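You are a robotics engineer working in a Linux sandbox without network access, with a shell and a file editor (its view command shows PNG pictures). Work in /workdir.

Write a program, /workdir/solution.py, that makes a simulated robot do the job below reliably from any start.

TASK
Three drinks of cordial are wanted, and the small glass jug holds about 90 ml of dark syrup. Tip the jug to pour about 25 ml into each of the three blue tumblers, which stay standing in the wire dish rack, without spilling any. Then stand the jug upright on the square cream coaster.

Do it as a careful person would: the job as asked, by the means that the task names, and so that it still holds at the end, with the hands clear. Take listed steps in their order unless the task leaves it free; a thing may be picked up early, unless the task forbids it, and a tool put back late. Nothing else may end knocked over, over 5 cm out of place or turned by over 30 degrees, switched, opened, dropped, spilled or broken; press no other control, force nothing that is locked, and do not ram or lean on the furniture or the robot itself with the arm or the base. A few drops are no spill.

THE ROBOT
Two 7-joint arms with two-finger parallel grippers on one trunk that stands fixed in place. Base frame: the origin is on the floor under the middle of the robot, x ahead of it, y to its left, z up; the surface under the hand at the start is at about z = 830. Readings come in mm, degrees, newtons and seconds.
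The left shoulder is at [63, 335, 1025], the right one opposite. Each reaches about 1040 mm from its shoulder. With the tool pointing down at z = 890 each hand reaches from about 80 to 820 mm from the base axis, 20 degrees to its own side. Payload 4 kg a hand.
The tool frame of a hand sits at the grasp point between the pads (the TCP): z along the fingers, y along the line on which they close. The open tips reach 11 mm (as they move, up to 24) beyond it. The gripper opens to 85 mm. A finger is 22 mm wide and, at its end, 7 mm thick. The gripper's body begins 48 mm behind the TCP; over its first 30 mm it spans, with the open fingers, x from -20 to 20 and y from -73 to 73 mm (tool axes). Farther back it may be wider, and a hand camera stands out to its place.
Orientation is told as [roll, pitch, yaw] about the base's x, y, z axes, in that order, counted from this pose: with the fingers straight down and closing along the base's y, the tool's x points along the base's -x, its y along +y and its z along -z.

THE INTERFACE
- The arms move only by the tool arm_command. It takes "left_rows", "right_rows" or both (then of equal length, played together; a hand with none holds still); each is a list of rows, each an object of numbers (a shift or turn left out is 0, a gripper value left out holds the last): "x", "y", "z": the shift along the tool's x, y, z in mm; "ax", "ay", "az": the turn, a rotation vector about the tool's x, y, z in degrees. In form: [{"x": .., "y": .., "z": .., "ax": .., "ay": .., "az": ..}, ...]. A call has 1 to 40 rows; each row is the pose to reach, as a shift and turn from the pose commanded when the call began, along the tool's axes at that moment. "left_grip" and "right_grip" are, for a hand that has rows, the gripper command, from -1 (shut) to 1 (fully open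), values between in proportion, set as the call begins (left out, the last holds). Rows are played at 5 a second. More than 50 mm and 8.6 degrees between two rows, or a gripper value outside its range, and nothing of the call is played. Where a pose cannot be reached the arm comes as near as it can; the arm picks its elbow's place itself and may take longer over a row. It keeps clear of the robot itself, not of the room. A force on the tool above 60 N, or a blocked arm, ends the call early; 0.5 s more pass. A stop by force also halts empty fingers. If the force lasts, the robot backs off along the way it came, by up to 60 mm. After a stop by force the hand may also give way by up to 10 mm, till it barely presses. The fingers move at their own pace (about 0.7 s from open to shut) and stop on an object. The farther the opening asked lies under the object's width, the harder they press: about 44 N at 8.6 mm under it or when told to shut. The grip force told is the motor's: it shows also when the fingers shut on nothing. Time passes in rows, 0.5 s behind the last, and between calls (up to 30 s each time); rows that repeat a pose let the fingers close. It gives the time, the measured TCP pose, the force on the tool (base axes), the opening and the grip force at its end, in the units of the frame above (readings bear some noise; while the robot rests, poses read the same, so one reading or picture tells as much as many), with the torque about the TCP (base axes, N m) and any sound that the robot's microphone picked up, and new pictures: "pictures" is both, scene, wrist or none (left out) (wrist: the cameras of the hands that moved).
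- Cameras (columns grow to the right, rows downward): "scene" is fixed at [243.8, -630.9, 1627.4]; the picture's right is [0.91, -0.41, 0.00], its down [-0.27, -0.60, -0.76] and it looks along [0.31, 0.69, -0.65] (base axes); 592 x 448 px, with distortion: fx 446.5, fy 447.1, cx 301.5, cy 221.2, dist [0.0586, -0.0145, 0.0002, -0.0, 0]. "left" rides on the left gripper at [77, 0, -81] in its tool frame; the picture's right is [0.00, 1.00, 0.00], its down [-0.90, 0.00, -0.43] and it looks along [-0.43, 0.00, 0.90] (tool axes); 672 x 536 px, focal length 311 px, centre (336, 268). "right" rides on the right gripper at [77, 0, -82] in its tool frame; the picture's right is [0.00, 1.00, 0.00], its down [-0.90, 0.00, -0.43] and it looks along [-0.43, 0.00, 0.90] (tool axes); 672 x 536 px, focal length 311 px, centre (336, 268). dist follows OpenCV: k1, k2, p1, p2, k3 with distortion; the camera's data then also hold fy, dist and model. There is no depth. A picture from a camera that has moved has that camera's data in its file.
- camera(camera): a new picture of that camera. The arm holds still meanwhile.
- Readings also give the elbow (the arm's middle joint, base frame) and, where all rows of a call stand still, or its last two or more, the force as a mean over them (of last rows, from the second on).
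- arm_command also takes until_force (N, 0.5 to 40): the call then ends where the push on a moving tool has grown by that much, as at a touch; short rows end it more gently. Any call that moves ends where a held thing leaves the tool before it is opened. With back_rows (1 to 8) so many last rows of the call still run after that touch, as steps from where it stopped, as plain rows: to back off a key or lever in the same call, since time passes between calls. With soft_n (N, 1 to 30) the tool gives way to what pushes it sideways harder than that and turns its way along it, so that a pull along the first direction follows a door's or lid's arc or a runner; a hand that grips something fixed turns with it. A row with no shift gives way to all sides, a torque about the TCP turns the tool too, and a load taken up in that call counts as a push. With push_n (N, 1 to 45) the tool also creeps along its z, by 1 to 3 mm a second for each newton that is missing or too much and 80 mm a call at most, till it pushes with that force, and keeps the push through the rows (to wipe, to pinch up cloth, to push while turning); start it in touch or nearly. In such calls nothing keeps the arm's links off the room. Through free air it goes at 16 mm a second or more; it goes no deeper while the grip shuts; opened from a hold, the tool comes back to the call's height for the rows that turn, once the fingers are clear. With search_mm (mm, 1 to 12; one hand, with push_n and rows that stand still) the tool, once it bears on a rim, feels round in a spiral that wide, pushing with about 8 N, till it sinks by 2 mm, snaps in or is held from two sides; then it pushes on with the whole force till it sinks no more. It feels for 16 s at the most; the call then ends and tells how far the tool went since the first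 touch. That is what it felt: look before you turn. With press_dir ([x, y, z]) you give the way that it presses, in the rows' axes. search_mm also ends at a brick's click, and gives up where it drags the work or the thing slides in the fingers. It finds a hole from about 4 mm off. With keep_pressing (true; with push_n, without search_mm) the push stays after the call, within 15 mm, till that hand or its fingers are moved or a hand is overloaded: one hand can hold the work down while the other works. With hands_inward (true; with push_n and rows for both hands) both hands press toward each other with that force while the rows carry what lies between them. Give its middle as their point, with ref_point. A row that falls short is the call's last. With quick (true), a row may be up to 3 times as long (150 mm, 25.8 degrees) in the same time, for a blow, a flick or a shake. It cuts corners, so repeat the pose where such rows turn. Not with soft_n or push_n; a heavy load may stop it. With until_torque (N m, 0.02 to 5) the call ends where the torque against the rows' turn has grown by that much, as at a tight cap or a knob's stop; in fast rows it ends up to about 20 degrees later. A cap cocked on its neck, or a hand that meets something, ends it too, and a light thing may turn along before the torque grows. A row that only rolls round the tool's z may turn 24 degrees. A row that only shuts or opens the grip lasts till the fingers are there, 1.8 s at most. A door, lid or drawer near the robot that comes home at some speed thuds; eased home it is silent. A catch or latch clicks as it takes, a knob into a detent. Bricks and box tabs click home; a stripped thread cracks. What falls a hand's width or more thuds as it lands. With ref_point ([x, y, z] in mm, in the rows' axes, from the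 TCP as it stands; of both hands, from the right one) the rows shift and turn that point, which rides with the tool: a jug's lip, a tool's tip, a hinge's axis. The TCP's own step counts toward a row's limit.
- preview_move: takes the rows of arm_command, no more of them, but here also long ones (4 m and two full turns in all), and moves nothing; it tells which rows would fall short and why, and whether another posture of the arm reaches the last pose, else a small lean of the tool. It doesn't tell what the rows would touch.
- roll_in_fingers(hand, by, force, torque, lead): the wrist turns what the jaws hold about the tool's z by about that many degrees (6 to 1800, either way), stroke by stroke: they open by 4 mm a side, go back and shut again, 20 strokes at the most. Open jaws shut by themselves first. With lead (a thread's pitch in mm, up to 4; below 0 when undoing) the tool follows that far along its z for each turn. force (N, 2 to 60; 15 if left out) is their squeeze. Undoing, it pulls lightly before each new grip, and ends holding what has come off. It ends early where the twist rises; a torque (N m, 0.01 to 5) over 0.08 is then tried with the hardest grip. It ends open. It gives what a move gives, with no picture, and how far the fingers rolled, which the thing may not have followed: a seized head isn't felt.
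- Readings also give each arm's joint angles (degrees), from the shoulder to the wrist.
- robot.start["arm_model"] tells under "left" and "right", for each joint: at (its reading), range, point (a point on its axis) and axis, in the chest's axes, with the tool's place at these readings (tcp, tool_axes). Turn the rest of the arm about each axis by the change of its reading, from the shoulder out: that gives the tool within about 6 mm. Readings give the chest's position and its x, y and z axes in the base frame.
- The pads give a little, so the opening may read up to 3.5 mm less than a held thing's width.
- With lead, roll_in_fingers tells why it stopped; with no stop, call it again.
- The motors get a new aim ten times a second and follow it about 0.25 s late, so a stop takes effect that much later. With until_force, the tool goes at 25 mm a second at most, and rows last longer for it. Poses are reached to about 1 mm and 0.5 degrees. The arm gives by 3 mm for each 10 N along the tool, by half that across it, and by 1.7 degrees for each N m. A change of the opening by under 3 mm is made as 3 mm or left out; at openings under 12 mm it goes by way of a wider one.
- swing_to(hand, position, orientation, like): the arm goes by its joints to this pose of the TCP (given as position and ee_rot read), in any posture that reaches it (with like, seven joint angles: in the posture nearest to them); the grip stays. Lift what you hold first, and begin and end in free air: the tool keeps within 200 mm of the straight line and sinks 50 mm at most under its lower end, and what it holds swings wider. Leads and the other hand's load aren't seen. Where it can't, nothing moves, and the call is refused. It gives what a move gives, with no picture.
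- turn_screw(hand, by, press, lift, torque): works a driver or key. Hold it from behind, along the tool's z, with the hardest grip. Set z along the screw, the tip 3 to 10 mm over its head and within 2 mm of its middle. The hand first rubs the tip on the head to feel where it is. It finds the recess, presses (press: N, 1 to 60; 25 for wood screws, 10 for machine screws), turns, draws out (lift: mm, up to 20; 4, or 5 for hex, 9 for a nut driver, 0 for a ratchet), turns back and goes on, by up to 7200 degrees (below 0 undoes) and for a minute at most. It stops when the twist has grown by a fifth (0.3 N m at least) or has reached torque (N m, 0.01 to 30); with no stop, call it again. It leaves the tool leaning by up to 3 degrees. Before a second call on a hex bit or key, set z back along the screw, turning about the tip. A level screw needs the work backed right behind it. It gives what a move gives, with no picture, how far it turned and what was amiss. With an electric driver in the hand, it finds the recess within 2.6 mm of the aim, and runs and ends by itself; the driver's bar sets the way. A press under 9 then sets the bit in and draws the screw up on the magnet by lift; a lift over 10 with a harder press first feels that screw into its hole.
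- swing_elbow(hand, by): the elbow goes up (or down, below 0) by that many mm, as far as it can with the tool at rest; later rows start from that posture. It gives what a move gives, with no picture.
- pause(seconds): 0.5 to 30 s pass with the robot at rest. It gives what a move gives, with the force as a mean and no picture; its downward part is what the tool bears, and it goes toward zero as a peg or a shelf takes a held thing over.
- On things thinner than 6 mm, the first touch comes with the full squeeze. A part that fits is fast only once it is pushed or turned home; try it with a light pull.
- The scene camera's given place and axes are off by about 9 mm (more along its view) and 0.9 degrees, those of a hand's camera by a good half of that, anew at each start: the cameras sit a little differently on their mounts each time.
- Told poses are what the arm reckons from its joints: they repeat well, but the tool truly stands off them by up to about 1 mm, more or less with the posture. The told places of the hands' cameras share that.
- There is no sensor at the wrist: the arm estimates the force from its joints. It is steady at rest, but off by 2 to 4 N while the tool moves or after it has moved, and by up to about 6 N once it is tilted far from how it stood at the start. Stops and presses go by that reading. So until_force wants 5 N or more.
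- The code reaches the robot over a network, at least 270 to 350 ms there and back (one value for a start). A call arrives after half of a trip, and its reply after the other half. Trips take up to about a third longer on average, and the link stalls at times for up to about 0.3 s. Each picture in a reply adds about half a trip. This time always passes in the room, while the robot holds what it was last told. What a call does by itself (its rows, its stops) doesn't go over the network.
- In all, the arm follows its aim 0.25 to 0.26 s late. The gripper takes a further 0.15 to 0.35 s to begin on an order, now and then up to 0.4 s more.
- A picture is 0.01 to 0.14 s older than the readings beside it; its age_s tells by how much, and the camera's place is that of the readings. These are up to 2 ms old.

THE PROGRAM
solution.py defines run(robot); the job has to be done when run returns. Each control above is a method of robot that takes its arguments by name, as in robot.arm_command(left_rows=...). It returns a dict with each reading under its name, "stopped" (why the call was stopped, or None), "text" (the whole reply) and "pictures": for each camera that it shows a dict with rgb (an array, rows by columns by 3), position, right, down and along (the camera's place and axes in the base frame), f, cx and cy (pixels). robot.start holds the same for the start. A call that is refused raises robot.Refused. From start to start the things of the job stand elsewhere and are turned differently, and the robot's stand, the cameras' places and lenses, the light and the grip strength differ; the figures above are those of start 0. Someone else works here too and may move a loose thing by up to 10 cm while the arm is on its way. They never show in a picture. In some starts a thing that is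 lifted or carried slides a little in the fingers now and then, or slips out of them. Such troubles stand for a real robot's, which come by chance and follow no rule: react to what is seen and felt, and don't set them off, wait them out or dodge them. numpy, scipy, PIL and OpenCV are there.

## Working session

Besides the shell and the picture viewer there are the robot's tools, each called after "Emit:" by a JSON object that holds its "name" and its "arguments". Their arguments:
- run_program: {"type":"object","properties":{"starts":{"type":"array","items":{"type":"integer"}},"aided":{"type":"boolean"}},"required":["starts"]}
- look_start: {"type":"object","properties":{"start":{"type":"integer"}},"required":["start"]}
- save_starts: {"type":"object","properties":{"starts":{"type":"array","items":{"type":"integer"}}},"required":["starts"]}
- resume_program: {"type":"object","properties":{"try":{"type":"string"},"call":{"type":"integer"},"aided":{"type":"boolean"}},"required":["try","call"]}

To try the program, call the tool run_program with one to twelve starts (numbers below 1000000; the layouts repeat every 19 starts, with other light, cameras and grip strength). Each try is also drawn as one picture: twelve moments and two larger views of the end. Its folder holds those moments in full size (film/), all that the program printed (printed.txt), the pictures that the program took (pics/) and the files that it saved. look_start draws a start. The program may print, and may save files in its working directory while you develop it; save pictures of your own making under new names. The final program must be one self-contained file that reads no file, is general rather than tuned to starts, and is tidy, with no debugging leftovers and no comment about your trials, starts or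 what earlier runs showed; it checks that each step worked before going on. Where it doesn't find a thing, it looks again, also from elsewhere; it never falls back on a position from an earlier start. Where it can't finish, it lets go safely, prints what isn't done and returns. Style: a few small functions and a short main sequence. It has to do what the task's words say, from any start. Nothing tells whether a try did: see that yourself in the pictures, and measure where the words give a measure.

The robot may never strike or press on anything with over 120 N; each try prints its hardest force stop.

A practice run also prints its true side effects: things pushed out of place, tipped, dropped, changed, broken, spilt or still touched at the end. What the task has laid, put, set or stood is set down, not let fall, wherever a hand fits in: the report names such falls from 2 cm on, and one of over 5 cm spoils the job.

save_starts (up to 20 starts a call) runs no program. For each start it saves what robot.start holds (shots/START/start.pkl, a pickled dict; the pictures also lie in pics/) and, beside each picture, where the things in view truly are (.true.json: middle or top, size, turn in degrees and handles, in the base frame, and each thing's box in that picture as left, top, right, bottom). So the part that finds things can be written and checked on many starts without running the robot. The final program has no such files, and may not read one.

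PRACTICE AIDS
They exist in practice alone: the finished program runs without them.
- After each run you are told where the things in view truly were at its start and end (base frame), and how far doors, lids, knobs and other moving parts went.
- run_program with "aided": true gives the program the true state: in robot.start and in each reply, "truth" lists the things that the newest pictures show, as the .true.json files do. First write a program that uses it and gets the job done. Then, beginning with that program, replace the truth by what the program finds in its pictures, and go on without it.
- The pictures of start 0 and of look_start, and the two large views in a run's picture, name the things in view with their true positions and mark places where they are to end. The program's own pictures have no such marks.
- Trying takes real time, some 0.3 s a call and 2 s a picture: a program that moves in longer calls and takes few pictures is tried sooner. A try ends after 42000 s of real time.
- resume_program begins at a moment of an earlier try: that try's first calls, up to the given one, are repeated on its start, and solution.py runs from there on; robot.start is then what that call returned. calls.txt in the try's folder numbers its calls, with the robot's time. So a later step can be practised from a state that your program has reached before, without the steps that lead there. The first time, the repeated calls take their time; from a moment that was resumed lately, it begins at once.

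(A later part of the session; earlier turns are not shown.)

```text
truly, at the start (base frame, mm): syrup jug middle [301.0, -190.0, 870.0], turned 18.0 degrees; plastic tumbler middle [758.0, 20.0, 913.0], turned 0.0 degrees; plastic tumbler middle [758.0, -60.0, 913.0], turned 0.0 degrees; plastic tumbler middle [758.0, -140.0, 913.0], turned 0.0 degrees; pulp coaster middle [565.0, 293.0, 837.0], turned -127.0 degrees; induction hob power button middle [355.0, 115.0, 838.0], slid to -0.0 (shut 0.0, open 2.0); induction hob right up button middle [355.0, 205.0, 838.0], slid to -0.0 (shut 0.0, open 2.0); induction hob right down button middle [355.0, 245.0, 838.0], slid to -0.0 (shut 0.0, open 2.0); induction hob right zone button middle [355.0, 295.0, 838.0], slid to -0.0 (shut 0.0, open 2.0); dish cloth middle [504.0, -102.0, 831.0], its own corners [[395.0, 37.0, 831.0], [391.0, -230.0, 831.0], [605.0, -237.0, 831.0], [609.0, 30.0, 832.0]], 100% lying open; skimmer middle [748.0, -170.0, 1369.0], turned -90.0 degrees; wooden spatula middle [752.0, -279.0, 1331.0], turned -90.0 degrees
truly, at the end (base frame, mm): syrup jug middle [531.0, 0.0, 1054.0], turned -89.0 degrees; plastic tumbler middle [758.0, 20.0, 913.0], turned 0.0 degrees; plastic tumbler middle [758.0, -60.0, 913.0], turned 0.0 degrees; plastic tumbler middle [758.0, -140.0, 913.0], turned 0.0 degrees; pulp coaster middle [565.0, 293.0, 837.0], turned -127.0 degrees; chopstick pot middle [668.0, -80.0, 903.0], turned 0.0 degrees; dish cloth middle [504.0, -102.0, 831.0], its own corners [[395.0, 37.0, 831.0], [391.0, -230.0, 831.0], [605.0, -237.0, 831.0], [609.0, 30.0, 832.0]], 100% lying open; induction hob power button middle [355.0, 115.0, 838.0], slid to -0.0 (shut 0.0, open 2.0); dish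 rack middle [718.0, -100.0, 892.0], turned -90.0 degrees; steel cup middle [698.0, -220.0, 888.0], turned 0.0 degrees; induction hob right up button middle [355.0, 205.0, 838.0], slid to -0.0 (shut 0.0, open 2.0); induction hob right down button middle [355.0, 245.0, 838.0], slid to -0.0 (shut 0.0, open 2.0); skimmer middle [748.0, -170.0, 1369.0], turned -90.0 degrees; kitchen tap middle [750.0, -572.0, 986.0], turned to -0.0 degrees (shut 0.0, open 28.0); induction hob right zone button middle [355.0, 295.0, 838.0], slid to -0.0 (shut 0.0, open 2.0); wooden spatula middle [752.0, -279.0, 1331.0], turned -90.0 degrees
truly, parts that move: induction hob power button slides from 0 (shut) to 2 (open) mm: -0 at the start, -0 to -0 on the way, -0 at the end; induction hob right up button slides from 0 (shut) to 2 (open) mm: -0 at the start, -0 to -0 on the way, -0 at the end; induction hob right down button slides from 0 (shut) to 2 (open) mm: -0 at the start, -0 to -0 on the way, -0 at the end; induction hob right zone button slides from 0 (shut) to 2 (open) mm: -0 at the start, -0 to -0 on the way, -0 at the end; kitchen tap turns from 0 (shut) to 28 (open) degrees: -0 at the start, -0 to -0 on the way, -0 at the end; chopstick drawer slides from 0 (shut) to 351 (open) mm: 0 at the start, 0 to 0 on the way, 0 at the end; bowl drawer slides from 0 (shut) to 351 (open) mm: 0 at the start, 0 to 0 on the way, 0 at the end
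pening': 55.8, 'finger_force': 43.0, 'joint angles': [41.4, 20.8, -9.8, 89.9, 36.3, 52.6, 111.8], 'elbow': [175.1, 236.3, 1419.1], "left joints allow a turn about the tool's z of": [70.0, -360.0]}
left err 0.6 0.1 {'stopped': None, 'clock': 52.9, 'position': [520.2, -0.6, 1050.1], 'ee_rot': [-0.1, -33.1, 0.1], 'ft_force': [-1.8, -1.5, -2.3], 'mean force': [-1.82, -1.51, -2.27], 'ft_torque': [0.2, -0.24, 0.14], 'opening': 55.8, 'finger_force': 42.7, 'joint angles': [41.5, 20.7, -9.8, 90.0, 36.5, 52.5, 111.6], 'elbow': [174.0, 236.0, 1418.9], "left joints allow a turn about the tool's z of": [70.0, -360.0]}
NOTE tilted 52.9 [-12.    0.6  -0.4] tilt 33 33.1 yaw -89.0 0.1 [1002.0, 1112.0] open 55.8 None
left err 0.7 0.3 {'stopped': None, 'clock': 55.5, 'position': [519.9, 120.7, 1050.0], 'ee_rot': [-0.2, -33.2, 0.1], 'ft_force': [-0.1, 0.9, -3.6], 'ft_torque': [-0.03, -0.27, -0.05], 'opening': 55.8, 'finger_force': 42.7, 'joint angles': [27.7, 10.2, -9.1, 104.4, 31.4, 42.1, 124.4], 'elbow': [127.0, 301.1, 1438.9], "left joints allow a turn about the tool's z of": [50.0, -360.0]}
left err 0.4 0.1 {'stopped': None, 'clock': 60.2, 'position': [520.1, 120.3, 1049.7], 'ee_rot': [-0.1, -33.1, 0.1], 'ft_force': [-0.1, 1.1, -3.7], 'mean force': [-0.29, 1.09, -3.67], 'ft_torque': [-0.05, -0.28, -0.07], 'opening': 55.8, 'finger_force': 42.5, 'joint angles': [27.8, 10.3, -9.1, 104.3, 31.5, 42.1, 124.3], 'elbow': [128.2, 300.2, 1439.0], "left joints allow a turn about the tool's z of": [50.0, -360.0]}
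NOTE tilted 60.2 [-12.3  -0.3  -0.7] tilt 33 33.1 yaw -89.0 0.1 [1001.0, 1112.0] open 55.8 None
left err 0.8 0.2 {'stopped': None, 'clock': 62.8, 'position': [520.1, 0.2, 1049.2], 'ee_rot': [0.1, -19.9, -0.2], 'ft_force': [0.5, 0.2, -4.0], 'ft_torque': [0.08, 0.03, -0.05], 'opening': 55.8, 'finger_force': 42.7, 'joint angles': [35.2, 25.6, -12.1, 76.8, 21.3, 65.2, 127.8], 'elbow': [211.1, 230.1, 1404.9], "left joints allow a turn about the tool's z of": [60.0, -360.0]}
left err 0.4 0.1 {'stopped': None, 'clock': 67.6, 'position': [520.0, 0.1, 1049.6], 'ee_rot': [0.1, -20.0, -0.1], 'ft_force': [-0.2, -0.3, -3.5], 'mean force': [-0.29, -0.18, -3.62], 'ft_torque': [0.18, -0.04, -0.01], 'opening': 55.8, 'finger_force': 43.2, 'joint angles': [35.2, 25.5, -12.1, 76.9, 21.4, 65.1, 127.7], 'elbow': [209.8, 230.9, 1405.2], "left joints allow a turn about the tool's z of": [60.0, -360.0]}
NOTE tilted 67.6 [-11.8  -0.1  -0.4] tilt 20 20.0 yaw -89.0 -0.1 [1003.0, 1105.0] open 55.8 None

start 5: the program ran to its end; ended at 72 s after 20 calls; force stops 0; side effects: syrup jug is still touched; picture: runs/008_start5/film.png
truly, at the start (base frame, mm): syrup jug middle [345.0, 80.0, 870.0], turned 90.0 degrees; plastic tumbler middle [758.0, 70.0, 913.0], turned 0.0 degrees; plastic tumbler middle [758.0, -10.0, 913.0], turned 0.0 degrees; plastic tumbler middle [758.0, -90.0, 913.0], turned 0.0 degrees; pulp coaster middle [612.0, 278.0, 837.0], turned -58.0 degrees; induction hob power button middle [355.0, 165.0, 838.0], slid to -0.0 (shut 0.0, open 2.0); induction hob right up button middle [355.0, 255.0, 838.0], slid to -0.0 (shut 0.0, open 2.0); skimmer middle [748.0, -120.0, 1369.0], turned -90.0 degrees; induction hob right down button middle [355.0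, 295.0, 838.0], slid to -0.0 (shut 0.0, open 2.0); induction hob right zone button middle [355.0, 345.0, 838.0], slid to -0.0 (shut 0.0, open 2.0); wooden spatula middle [752.0, -229.0, 1331.0], turned -90.0 degrees; dish cloth middle [504.0, -52.0, 831.0], its own corners [[395.0, 87.0, 831.0], [391.0, -180.0, 831.0], [605.0, -187.0, 831.0], [609.0, 80.0, 832.0]], 100% lying open; pot brush middle [760.0, -20.0, 1439.0], turned -90.0 degrees; chopstick pot middle [668.0, -30.0, 903.0], turned 0.0 degrees
truly, at the end (base frame, mm): syrup jug middle [530.0, 0.0, 1054.0], turned -90.0 degrees; plastic tumbler middle [758.0, 70.0, 913.0], turned 0.0 degrees; plastic tumbler middle [758.0, -10.0, 913.0], turned 0.0 degrees; plastic tumbler middle [758.0, -90.0, 913.0], turned 0.0 degrees; pulp coaster middle [612.0, 278.0, 837.0], turned -58.0 degrees; chopstick pot middle [668.0, -30.0, 903.0], turned 0.0 degrees; dish cloth middle [504.0, -52.0, 831.0], its own corners [[395.0, 87.0, 831.0], [391.0, -180.0, 831.0], [605.0, -187.0, 831.0], [609.0, 80.0, 832.0]], 100% lying open; dish rack middle [718.0, -50.0, 892.0], turned -90.0 degrees; steel cup middle [698.0, -170.0, 888.0], turned 0.0 degrees; induction hob power button middle [355.0, 165.0, 838.0], slid to -0.0 (shut 0.0, open 2.0); skimmer middle [748.0, -120.0, 1369.0], turned -90.0 degrees; induction hob right up button middle [355.0, 255.0, 838.0], slid to -0.0 (shut 0.0, open 2.0); kitchen tap middle [750.0, -522.0, 986.0], turned to -0.0 degrees (shut 0.0, open 28.0); induction hob right down button middle [355.0, 295.0, 838.0], slid to -0.0 (shut 0.0, open 2.0); wooden spatula middle [752.0, -229.0, 1331.0], turned -90.0 degrees; sealed food box middle [832.0, -550.0, 1240.0], turned 0.0 degrees
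truly, parts that move: induction hob power button slides from 0 (shut) to 2 (open) mm: -0 at the start, -0 to -0 on the way, -0 at the end; induction hob right up button slides from 0 (shut) to 2 (open) mm: -0 at the start, -0 to -0 on the way, -0 at the end; induction hob right down button slides from 0 (shut) to 2 (open) mm: -0 at the start, -0 to -0 on the way, -0 at the end; induction hob right zone button slides from 0 (shut) to 2 (open) mm: -0 at the start, -0 to -0 on the way, -0 at the end; kitchen tap turns from 0 (shut) to 28 (open) degrees: -0 at the start, -0 to -0 on the way, -0 at the end; chopstick drawer slides from 0 (shut) to 351 (open) mm: 0 at the start, 0 to 0 on the way, 0 at the end; bowl drawer slides from 0 (shut) to 351 (open) mm: 0 at the start, 0 to 0 on the way, 0 at the end
49, -0.37], 'opening': 55.6, 'finger_force': 48.9, 'joint angles': [29.9, 22.9, -26.6, 89.1, 44.1, 57.0, 106.4], 'elbow': [202.1, 255.1, 1414.0], "left joints allow a turn about the tool's z of": [80.0, -360.0]}
left err 0.3 0.2 {'stopped': None, 'clock': 56.3, 'position': [520.1, 0.1, 1050.3], 'ee_rot': [0.1, -32.8, 0.0], 'ft_force': [1.2, 2.0, 1.5], 'mean force': [1.14, 1.97, 1.51], 'ft_torque': [-0.37, 0.3, -0.42], 'opening': 55.6, 'finger_force': 48.8, 'joint angles': [29.8, 22.8, -26.7, 89.1, 44.0, 56.9, 106.5], 'elbow': [202.0, 256.0, 1414.1], "left joints allow a turn about the tool's z of": [80.0, -360.0]}
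NOTE tilted 56.3 [-11.1  -0.1  -0.8] tilt 33 32.8 yaw -90.0 0.0 [1002.0, 1112.0] open 55.6 None
left err 0.4 0.2 {'stopped': None, 'clock': 58.9, 'position': [519.7, 119.7, 1050.0], 'ee_rot': [0.1, -32.8, 0.0], 'ft_force': [1.7, 0.5, 2.4], 'ft_torque': [-0.17, 0.28, -0.31], 'opening': 55.6, 'finger_force': 48.7, 'joint angles': [13.3, 11.8, -26.8, 103.4, 36.7, 44.8, 119.9], 'elbow': [143.0, 316.9, 1437.0], "left joints allow a turn about the tool's z of": [60.0, -310.0]}
left err 0.5 0.2 {'stopped': None, 'clock': 63.7, 'position': [519.9, 119.6, 1049.8], 'ee_rot': [0.1, -32.8, 0.0], 'ft_force': [1.8, 0.9, 2.7], 'mean force': [1.75, 0.97, 2.65], 'ft_torque': [-0.19, 0.33, -0.33], 'opening': 55.6, 'finger_force': 48.4, 'joint angles': [13.4, 11.9, -26.7, 103.4, 36.8, 44.9, 119.9], 'elbow': [142.9, 316.1, 1437.0], "left joints allow a turn about the tool's z of": [60.0, -310.0]}
NOTE tilted 63.7 [-11.    0.4  -0.3] tilt 33 32.8 yaw -90.0 0.0 [1001.0, 1111.0] open 55.6 None
left err 0.9 0.3 {'stopped': None, 'clock': 66.3, 'position': [519.8, -0.6, 1049.4], 'ee_rot': [0.0, -20.2, -0.2], 'ft_force': [0.7, 0.6, 0.7], 'ft_torque': [0.11, 0.06, -0.09], 'opening': 55.6, 'finger_force': 48.8, 'joint angles': [25.5, 27.5, -28.5, 76.8, 30.5, 67.6, 121.2], 'elbow': [236.0, 253.2, 1398.9], "left joints allow a turn about the tool's z of": [60.0, -360.0]}
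left err 0.7 0.3 {'stopped': None, 'clock': 71.2, 'position': [519.8, -0.0, 1049.3], 'ee_rot': [-0.1, -20.2, -0.1], 'ft_force': [0.4, -0.1, -0.4], 'mean force': [0.45, -0.1, -0.33], 'ft_torque': [0.16, -0.11, -0.01], 'opening': 55.6, 'finger_force': 49.0, 'joint angles': [25.4, 27.5, -28.6, 76.9, 30.5, 67.4, 121.3], 'elbow': [236.0, 252.9, 1400.0], "left joints allow a turn about the tool's z of": [60.0, -360.0]}
NOTE tilted 71.2 [-11.2   0.   -0.9] tilt 20 20.2 yaw -90.0 -0.1 [1003.0, 1105.0] open 55.6 None

start 6: the program ran to its end; ended at 64 s after 20 calls; force stops 0; side effects: syrup jug is still touched; picture: runs/008_start6/film.png
truly, at the start (base frame, mm): syrup jug middle [392.0, -42.0, 870.0], turned -88.0 degrees; plastic tumbler middle [808.0, 20.0, 913.0], turned 0.0 degrees; plastic tumbler middle [808.0, -60.0, 913.0], turned 0.0 degrees; plastic tumbler middle [808.0, -140.0, 913.0], turned 0.0 degrees; pulp coaster middle [692.0, 230.0, 837.0], turned 133.0 degrees; induction hob right up button middle [405.0, 205.0, 838.0], slid to -0.0 (shut 0.0, open 2.0); induction hob power button middle [405.0, 115.0, 838.0], slid to -0.0 (shut 0.0, open 2.0); induction hob right down button middle [405.0, 245.0, 838.0], slid to -0.0 (shut 0.0, open 2.0); induction hob right zone button middle [405.0, 295.0, 838.0], slid to -0.0 (shut 0.0, open 2.0); dish cloth middle [554.0, -102.0, 831.0], its own corners [[445.0, 37.0, 831.0], [441.0, -230.0, 831.0], [655.0, -237.0, 831.0], [659.0, 30.0, 832.0]], 100% lying open
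truly, at the end (base frame, mm): syrup jug middle [529.0, 2.0, 1053.0], turned -83.0 degrees; plastic tumbler middle [808.0, 20.0, 913.0], turned 0.0 degrees; plastic tumbler middle [808.0, -60.0, 913.0], turned 0.0 degrees; plastic tumbler middle [808.0, -140.0, 913.0], turned 0.0 degrees; pulp coaster middle [692.0, 230.0, 837.0], turned 133.0 degrees; dish cloth middle [554.0, -102.0, 831.0], its own corners [[445.0, 37.0, 831.0], [441.0, -230.0, 831.0], [655.0, -237.0, 831.0], [659.0, 30.0, 832.0]], 100% lying open; chopstick pot middle [718.0, -80.0, 903.0], turned 0.0 degrees; induction hob power button middle [405.0, 115.0, 838.0], slid to -0.0 (shut 0.0, open 2.0); induction hob right up button middle [405.0, 205.0, 838.0], slid to -0.0 (shut 0.0, open 2.0); dish rack middle [768.0, -100.0, 892.0], turned -90.0 degrees; induction hob right down button middle [405.0, 245.0, 838.0], slid to -0.0 (shut 0.0, open 2.0); chopstick drawer middle [491.0, -60.0, 710.0], slid to 0.0 (shut 0.0, open 351.0); steel cup middle [748.0, -220.0, 888.0], turned 0.0 degrees; induction hob right zone button middle [405.0, 295.0, 838.0], slid to -0.0 (shut 0.0, open 2.0); skimmer middle [798.0, -170.0, 1369.0], turned -90.0 degrees; kitchen tap middle [800.0, -572.0, 986.0], turned to -0.0 degrees (shut 0.0, open 28.0)
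truly, parts that move: induction hob right up button slides from 0 (shut) to 2 (open) mm: -0 at the start, -0 to -0 on the way, -0 at the end; induction hob power button slides from 0 (shut) to 2 (open) mm: -0 at the start, -0 to -0 on the way, -0 at the end; induction hob right down button slides from 0 (shut) to 2 (open) mm: -0 at the start, -0 to -0 on the way, -0 at the end; induction hob right zone button slides from 0 (shut) to 2 (open) mm: -0 at the start, -0 to -0 on the way, -0 at the end; kitchen tap turns from 0 (shut) to 28 (open) degrees: -0 at the start, -0 to -0 on the way, -0 at the end; chopstick drawer slides from 0 (shut) to 351 (open) mm: 0 at the start, 0 to 0 on the way, 0 at the end; bowl drawer slides from 0 (shut) to 351 (open) mm: 0 at the start, 0 to 0 on the way, 0 at the end
que': [0.59, 0.11, 0.13], 'opening': 55.2, 'finger_force': 40.8, 'joint angles': [49.0, 20.4, 0.8, 90.1, 31.3, 50.8, 115.6], 'elbow': [159.9, 223.0, 1419.1], "left joints allow a turn about the tool's z of": [70.0, -360.0]}
left err 0.6 0.1 {'stopped': None, 'clock': 48.3, 'position': [520.0, -0.4, 1049.6], 'ee_rot': [0.1, -32.9, 0.0], 'ft_force': [-0.6, -3.4, -2.8], 'mean force': [-0.61, -3.38, -2.84], 'ft_torque': [0.55, -0.06, 0.19], 'opening': 55.2, 'finger_force': 40.7, 'joint angles': [48.9, 20.4, 0.8, 90.1, 31.2, 50.8, 115.7], 'elbow': [159.9, 223.0, 1419.1], "left joints allow a turn about the tool's z of": [70.0, -360.0]}
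NOTE tilted 48.3 [-9.7  1.4 -0.2] tilt 33 32.9 yaw -84.0 0.0 [998.0, 1112.0] open 55.2 None
left err 0.5 0.1 {'stopped': None, 'clock': 51.0, 'position': [520.2, 119.9, 1049.6], 'ee_rot': [0.0, -32.9, 0.0], 'ft_force': [-0.5, -4.8, 0.8], 'ft_torque': [0.73, 0.18, 0.27], 'opening': 55.2, 'finger_force': 40.7, 'joint angles': [36.6, 10.0, 1.3, 104.3, 28.0, 41.5, 127.4], 'elbow': [122.1, 291.0, 1438.9], "left joints allow a turn about the tool's z of": [50.0, -360.0]}
left err 0.6 0.1 {'stopped': None, 'clock': 55.8, 'position': [519.7, 119.9, 1049.5], 'ee_rot': [0.1, -32.9, 0.0], 'ft_force': [1.2, -3.5, -1.2], 'mean force': [1.16, -3.49, -1.16], 'ft_torque': [0.58, 0.16, 0.24], 'opening': 55.2, 'finger_force': 41.1, 'joint angles': [36.7, 10.0, 1.3, 104.3, 28.1, 41.5, 127.3], 'elbow': [122.1, 291.0, 1438.9], "left joints allow a turn about the tool's z of": [50.0, -360.0]}
NOTE tilted 55.8 [-10.    2.1  -0.1] tilt 33 32.9 yaw -84.0 0.0 [998.0, 1112.0] open 55.2 None
left err 1.1 0.3 {'stopped': None, 'clock': 58.7, 'position': [519.6, 0.3, 1049.0], 'ee_rot': [0.2, -20.1, 0.1], 'ft_force': [-0.3, 0.2, -0.9], 'ft_torque': [0.19, 0.18, 0.01], 'opening': 55.2, 'finger_force': 41.3, 'joint angles': [41.6, 25.0, -2.2, 77.3, 16.5, 64.0, 130.9], 'elbow': [196.1, 216.0, 1405.8], "left joints allow a turn about the tool's z of": [50.0, -360.0]}
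left err 0.7 0.3 {'stopped': None, 'clock': 63.6, 'position': [519.7, 0.4, 1049.5], 'ee_rot': [0.2, -20.1, 0.2], 'ft_force': [0.0, -0.3, -1.3], 'mean force': [-0.01, -0.36, -1.36], 'ft_torque': [0.31, 0.18, 0.06], 'opening': 55.2, 'finger_force': 40.6, 'joint angles': [41.6, 24.9, -2.2, 77.3, 16.5, 64.0, 130.9], 'elbow': [196.1, 216.0, 1405.8], "left joints allow a turn about the tool's z of": [50.0, -360.0]}
NOTE tilted 63.6 [-9.9  1.6 -0.1] tilt 20 20.1 yaw -83.0 0.2 [1001.0, 1105.0] open 55.2 None

start 7: the program ran to its end; ended at 66 s after 20 calls; force stops 0; side effects: syrup jug is still touched; picture: runs/008_start7/film.png
truly, at the start (base frame, mm): syrup jug middle [358.0, -155.0, 870.0], turned 3.0 degrees; plastic tumbler middle [758.0, 20.0, 913.0], turned 0.0 degrees; plastic tumbler middle [758.0, -60.0, 913.0], turned 0.0 degrees; plastic tumbler middle [758.0, -140.0, 913.0], turned 0.0 degrees; pulp coaster middle [552.0, 259.0, 837.0], turned -26.0 degrees; induction hob right up button middle [355.0, 205.0, 838.0], slid to -0.0 (shut 0.0, open 2.0); induction hob power button middle [355.0, 115.0, 838.0], slid to -0.0 (shut 0.0, open 2.0); induction hob right down button middle [355.0, 245.0, 838.0], slid to -0.0 (shut 0.0, open 2.0); induction hob right zone button middle [355.0, 295.0, 838.0], slid to -0.0 (shut 0.0, open 2.0); dish cloth middle [504.0, -102.0, 831.0], its own corners [[395.0, 37.0, 831.0], [391.0, -230.0, 831.0], [605.0, -237.0, 831.0], [609.0, 30.0, 832.0]], 100% lying open; skimmer middle [748.0, -170.0, 1369.0], turned -90.0 degrees; wooden spatula middle [752.0, -279.0, 1331.0], turned -90.0 degrees
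truly, at the end (base frame, mm): syrup jug middle [530.0, 1.0, 1054.0], turned -90.0 degrees; plastic tumbler middle [758.0, 20.0, 913.0], turned 0.0 degrees; plastic tumbler middle [758.0, -60.0, 913.0], turned 0.0 degrees; plastic tumbler middle [758.0, -140.0, 913.0], turned 0.0 degrees; pulp coaster middle [552.0, 259.0, 837.0], turned -26.0 degrees; chopstick pot middle [668.0, -80.0, 903.0], turned 0.0 degrees; dish cloth middle [504.0, -102.0, 831.0], its own corners [[395.0, 37.0, 831.0], [391.0, -230.0, 831.0], [605.0, -237.0, 831.0], [609.0, 30.0, 832.0]], 100% lying open; induction hob power button middle [355.0, 115.0, 838.0], slid to -0.0 (shut 0.0, open 2.0); dish rack middle [718.0, -100.0, 892.0], turned -90.0 degrees; steel cup middle [698.0, -220.0, 888.0], turned 0.0 degrees; induction hob right up button middle [355.0, 205.0, 838.0], slid to -0.0 (shut 0.0, open 2.0); induction hob right down button middle [355.0, 245.0, 838.0], slid to -0.0 (shut 0.0, open 2.0); skimmer middle [748.0, -170.0, 1369.0], turned -90.0 degrees; kitchen tap middle [750.0, -572.0, 986.0], turned to -0.0 degrees (shut 0.0, open 28.0); induction hob right zone button middle [355.0, 295.0, 838.0], slid to -0.0 (shut 0.0, open 2.0); wooden spatula middle [752.0, -279.0, 1331.0], turned -90.0 degrees
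truly, parts that move: induction hob right up button slides from 0 (shut) to 2 (open) mm: -0 at the start, -0 to -0 on the way, -0 at the end; induction hob power button slides from 0 (shut) to 2 (open) mm: -0 at the start, -0 to -0 on the way, -0 at the end; induction hob right down button slides from 0 (shut) to 2 (open) mm: -0 at the start, -0 to -0 on the way, -0 at the end; induction hob right zone button slides from 0 (shut) to 2 (open) mm: -0 at the start, -0 to -0 on the way, -0 at the end; kitchen tap turns from 0 (shut) to 28 (open) degrees: -0 at the start, -0 to -0 on the way, -0 at the end; chopstick drawer slides from 0 (shut) to 351 (open) mm: 0 at the start, 0 to 0 on the way, 0 at the end; bowl drawer slides from 0 (shut) to 351 (open) mm: 0 at the start, 0 to 0 on the way, 0 at the end
, -0.11], 'opening': 55.6, 'finger_force': 39.6, 'joint angles': [43.9, 20.5, -6.4, 90.3, 34.9, 51.6, 112.8], 'elbow': [169.0, 231.8, 1419.2], "left joints allow a turn about the tool's z of": [70.0, -360.0]}
left err 0.5 0.2 {'stopped': None, 'clock': 50.5, 'position': [519.9, -0.5, 1050.0], 'ee_rot': [-0.2, -33.0, 0.0], 'ft_force': [-0.9, 0.8, -3.1], 'mean force': [-0.97, 0.72, -3.12], 'ft_torque': [0.2, -0.2, -0.08], 'opening': 55.6, 'finger_force': 39.4, 'joint angles': [43.7, 20.5, -6.5, 90.1, 34.7, 51.7, 113.1], 'elbow': [169.9, 232.9, 1419.1], "left joints allow a turn about the tool's z of": [70.0, -360.0]}
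NOTE tilted 50.5 [-11.4   0.5  -0.9] tilt 33 33.0 yaw -90.0 0.0 [1002.0, 1112.0] open 55.6 None
left err 0.8 0.3 {'stopped': None, 'clock': 53.1, 'position': [520.6, 120.3, 1050.5], 'ee_rot': [-0.3, -33.0, 0.1], 'ft_force': [0.0, 0.4, -3.1], 'ft_torque': [0.05, -0.31, -0.15], 'opening': 55.6, 'finger_force': 39.7, 'joint angles': [30.3, 10.0, -5.9, 104.3, 29.9, 41.7, 125.8], 'elbow': [125.0, 298.0, 1438.9], "left joints allow a turn about the tool's z of": [50.0, -360.0]}
left err 0.1 0.2 {'stopped': None, 'clock': 57.9, 'position': [520.0, 119.9, 1050.1], 'ee_rot': [-0.2, -33.0, 0.0], 'ft_force': [0.1, 0.3, -3.1], 'mean force': [0.06, 0.33, -3.03], 'ft_torque': [0.16, -0.24, -0.07], 'opening': 55.6, 'finger_force': 39.9, 'joint angles': [30.5, 10.1, -5.9, 104.3, 30.0, 41.8, 125.6], 'elbow': [126.1, 297.9, 1439.1], "left joints allow a turn about the tool's z of": [50.0, -360.0]}
NOTE tilted 57.9 [-11.3   1.1  -0.9] tilt 33 33.0 yaw -90.0 0.0 [1001.0, 1112.0] open 55.6 None
left err 0.6 0.2 {'stopped': None, 'clock': 60.5, 'position': [520.1, -0.1, 1049.4], 'ee_rot': [-0.1, -20.1, 0.1], 'ft_force': [-1.2, 1.4, -2.0], 'ft_torque': [-0.09, -0.3, 0.02], 'opening': 55.6, 'finger_force': 39.6, 'joint angles': [37.5, 25.2, -8.4, 77.2, 19.5, 64.4, 128.7], 'elbow': [205.0, 226.3, 1406.2], "left joints allow a turn about the tool's z of": [50.0, -360.0]}
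left err 0.3 0.2 {'stopped': None, 'clock': 65.3, 'position': [520.2, -0.0, 1049.8], 'ee_rot': [-0.1, -20.1, 0.2], 'ft_force': [-1.2, 0.6, -2.2], 'mean force': [-1.2, 0.7, -2.07], 'ft_torque': [0.04, -0.21, 0.05], 'opening': 55.6, 'finger_force': 39.6, 'joint angles': [37.5, 25.2, -8.4, 77.1, 19.5, 64.5, 128.8], 'elbow': [205.0, 226.3, 1406.2], "left joints allow a turn about the tool's z of": [50.0, -360.0]}
NOTE tilted 65.3 [-10.6   1.   -0.6] tilt 20 20.1 yaw -90.0 0.2 [1003.0, 1106.0] open 55.6 None
```

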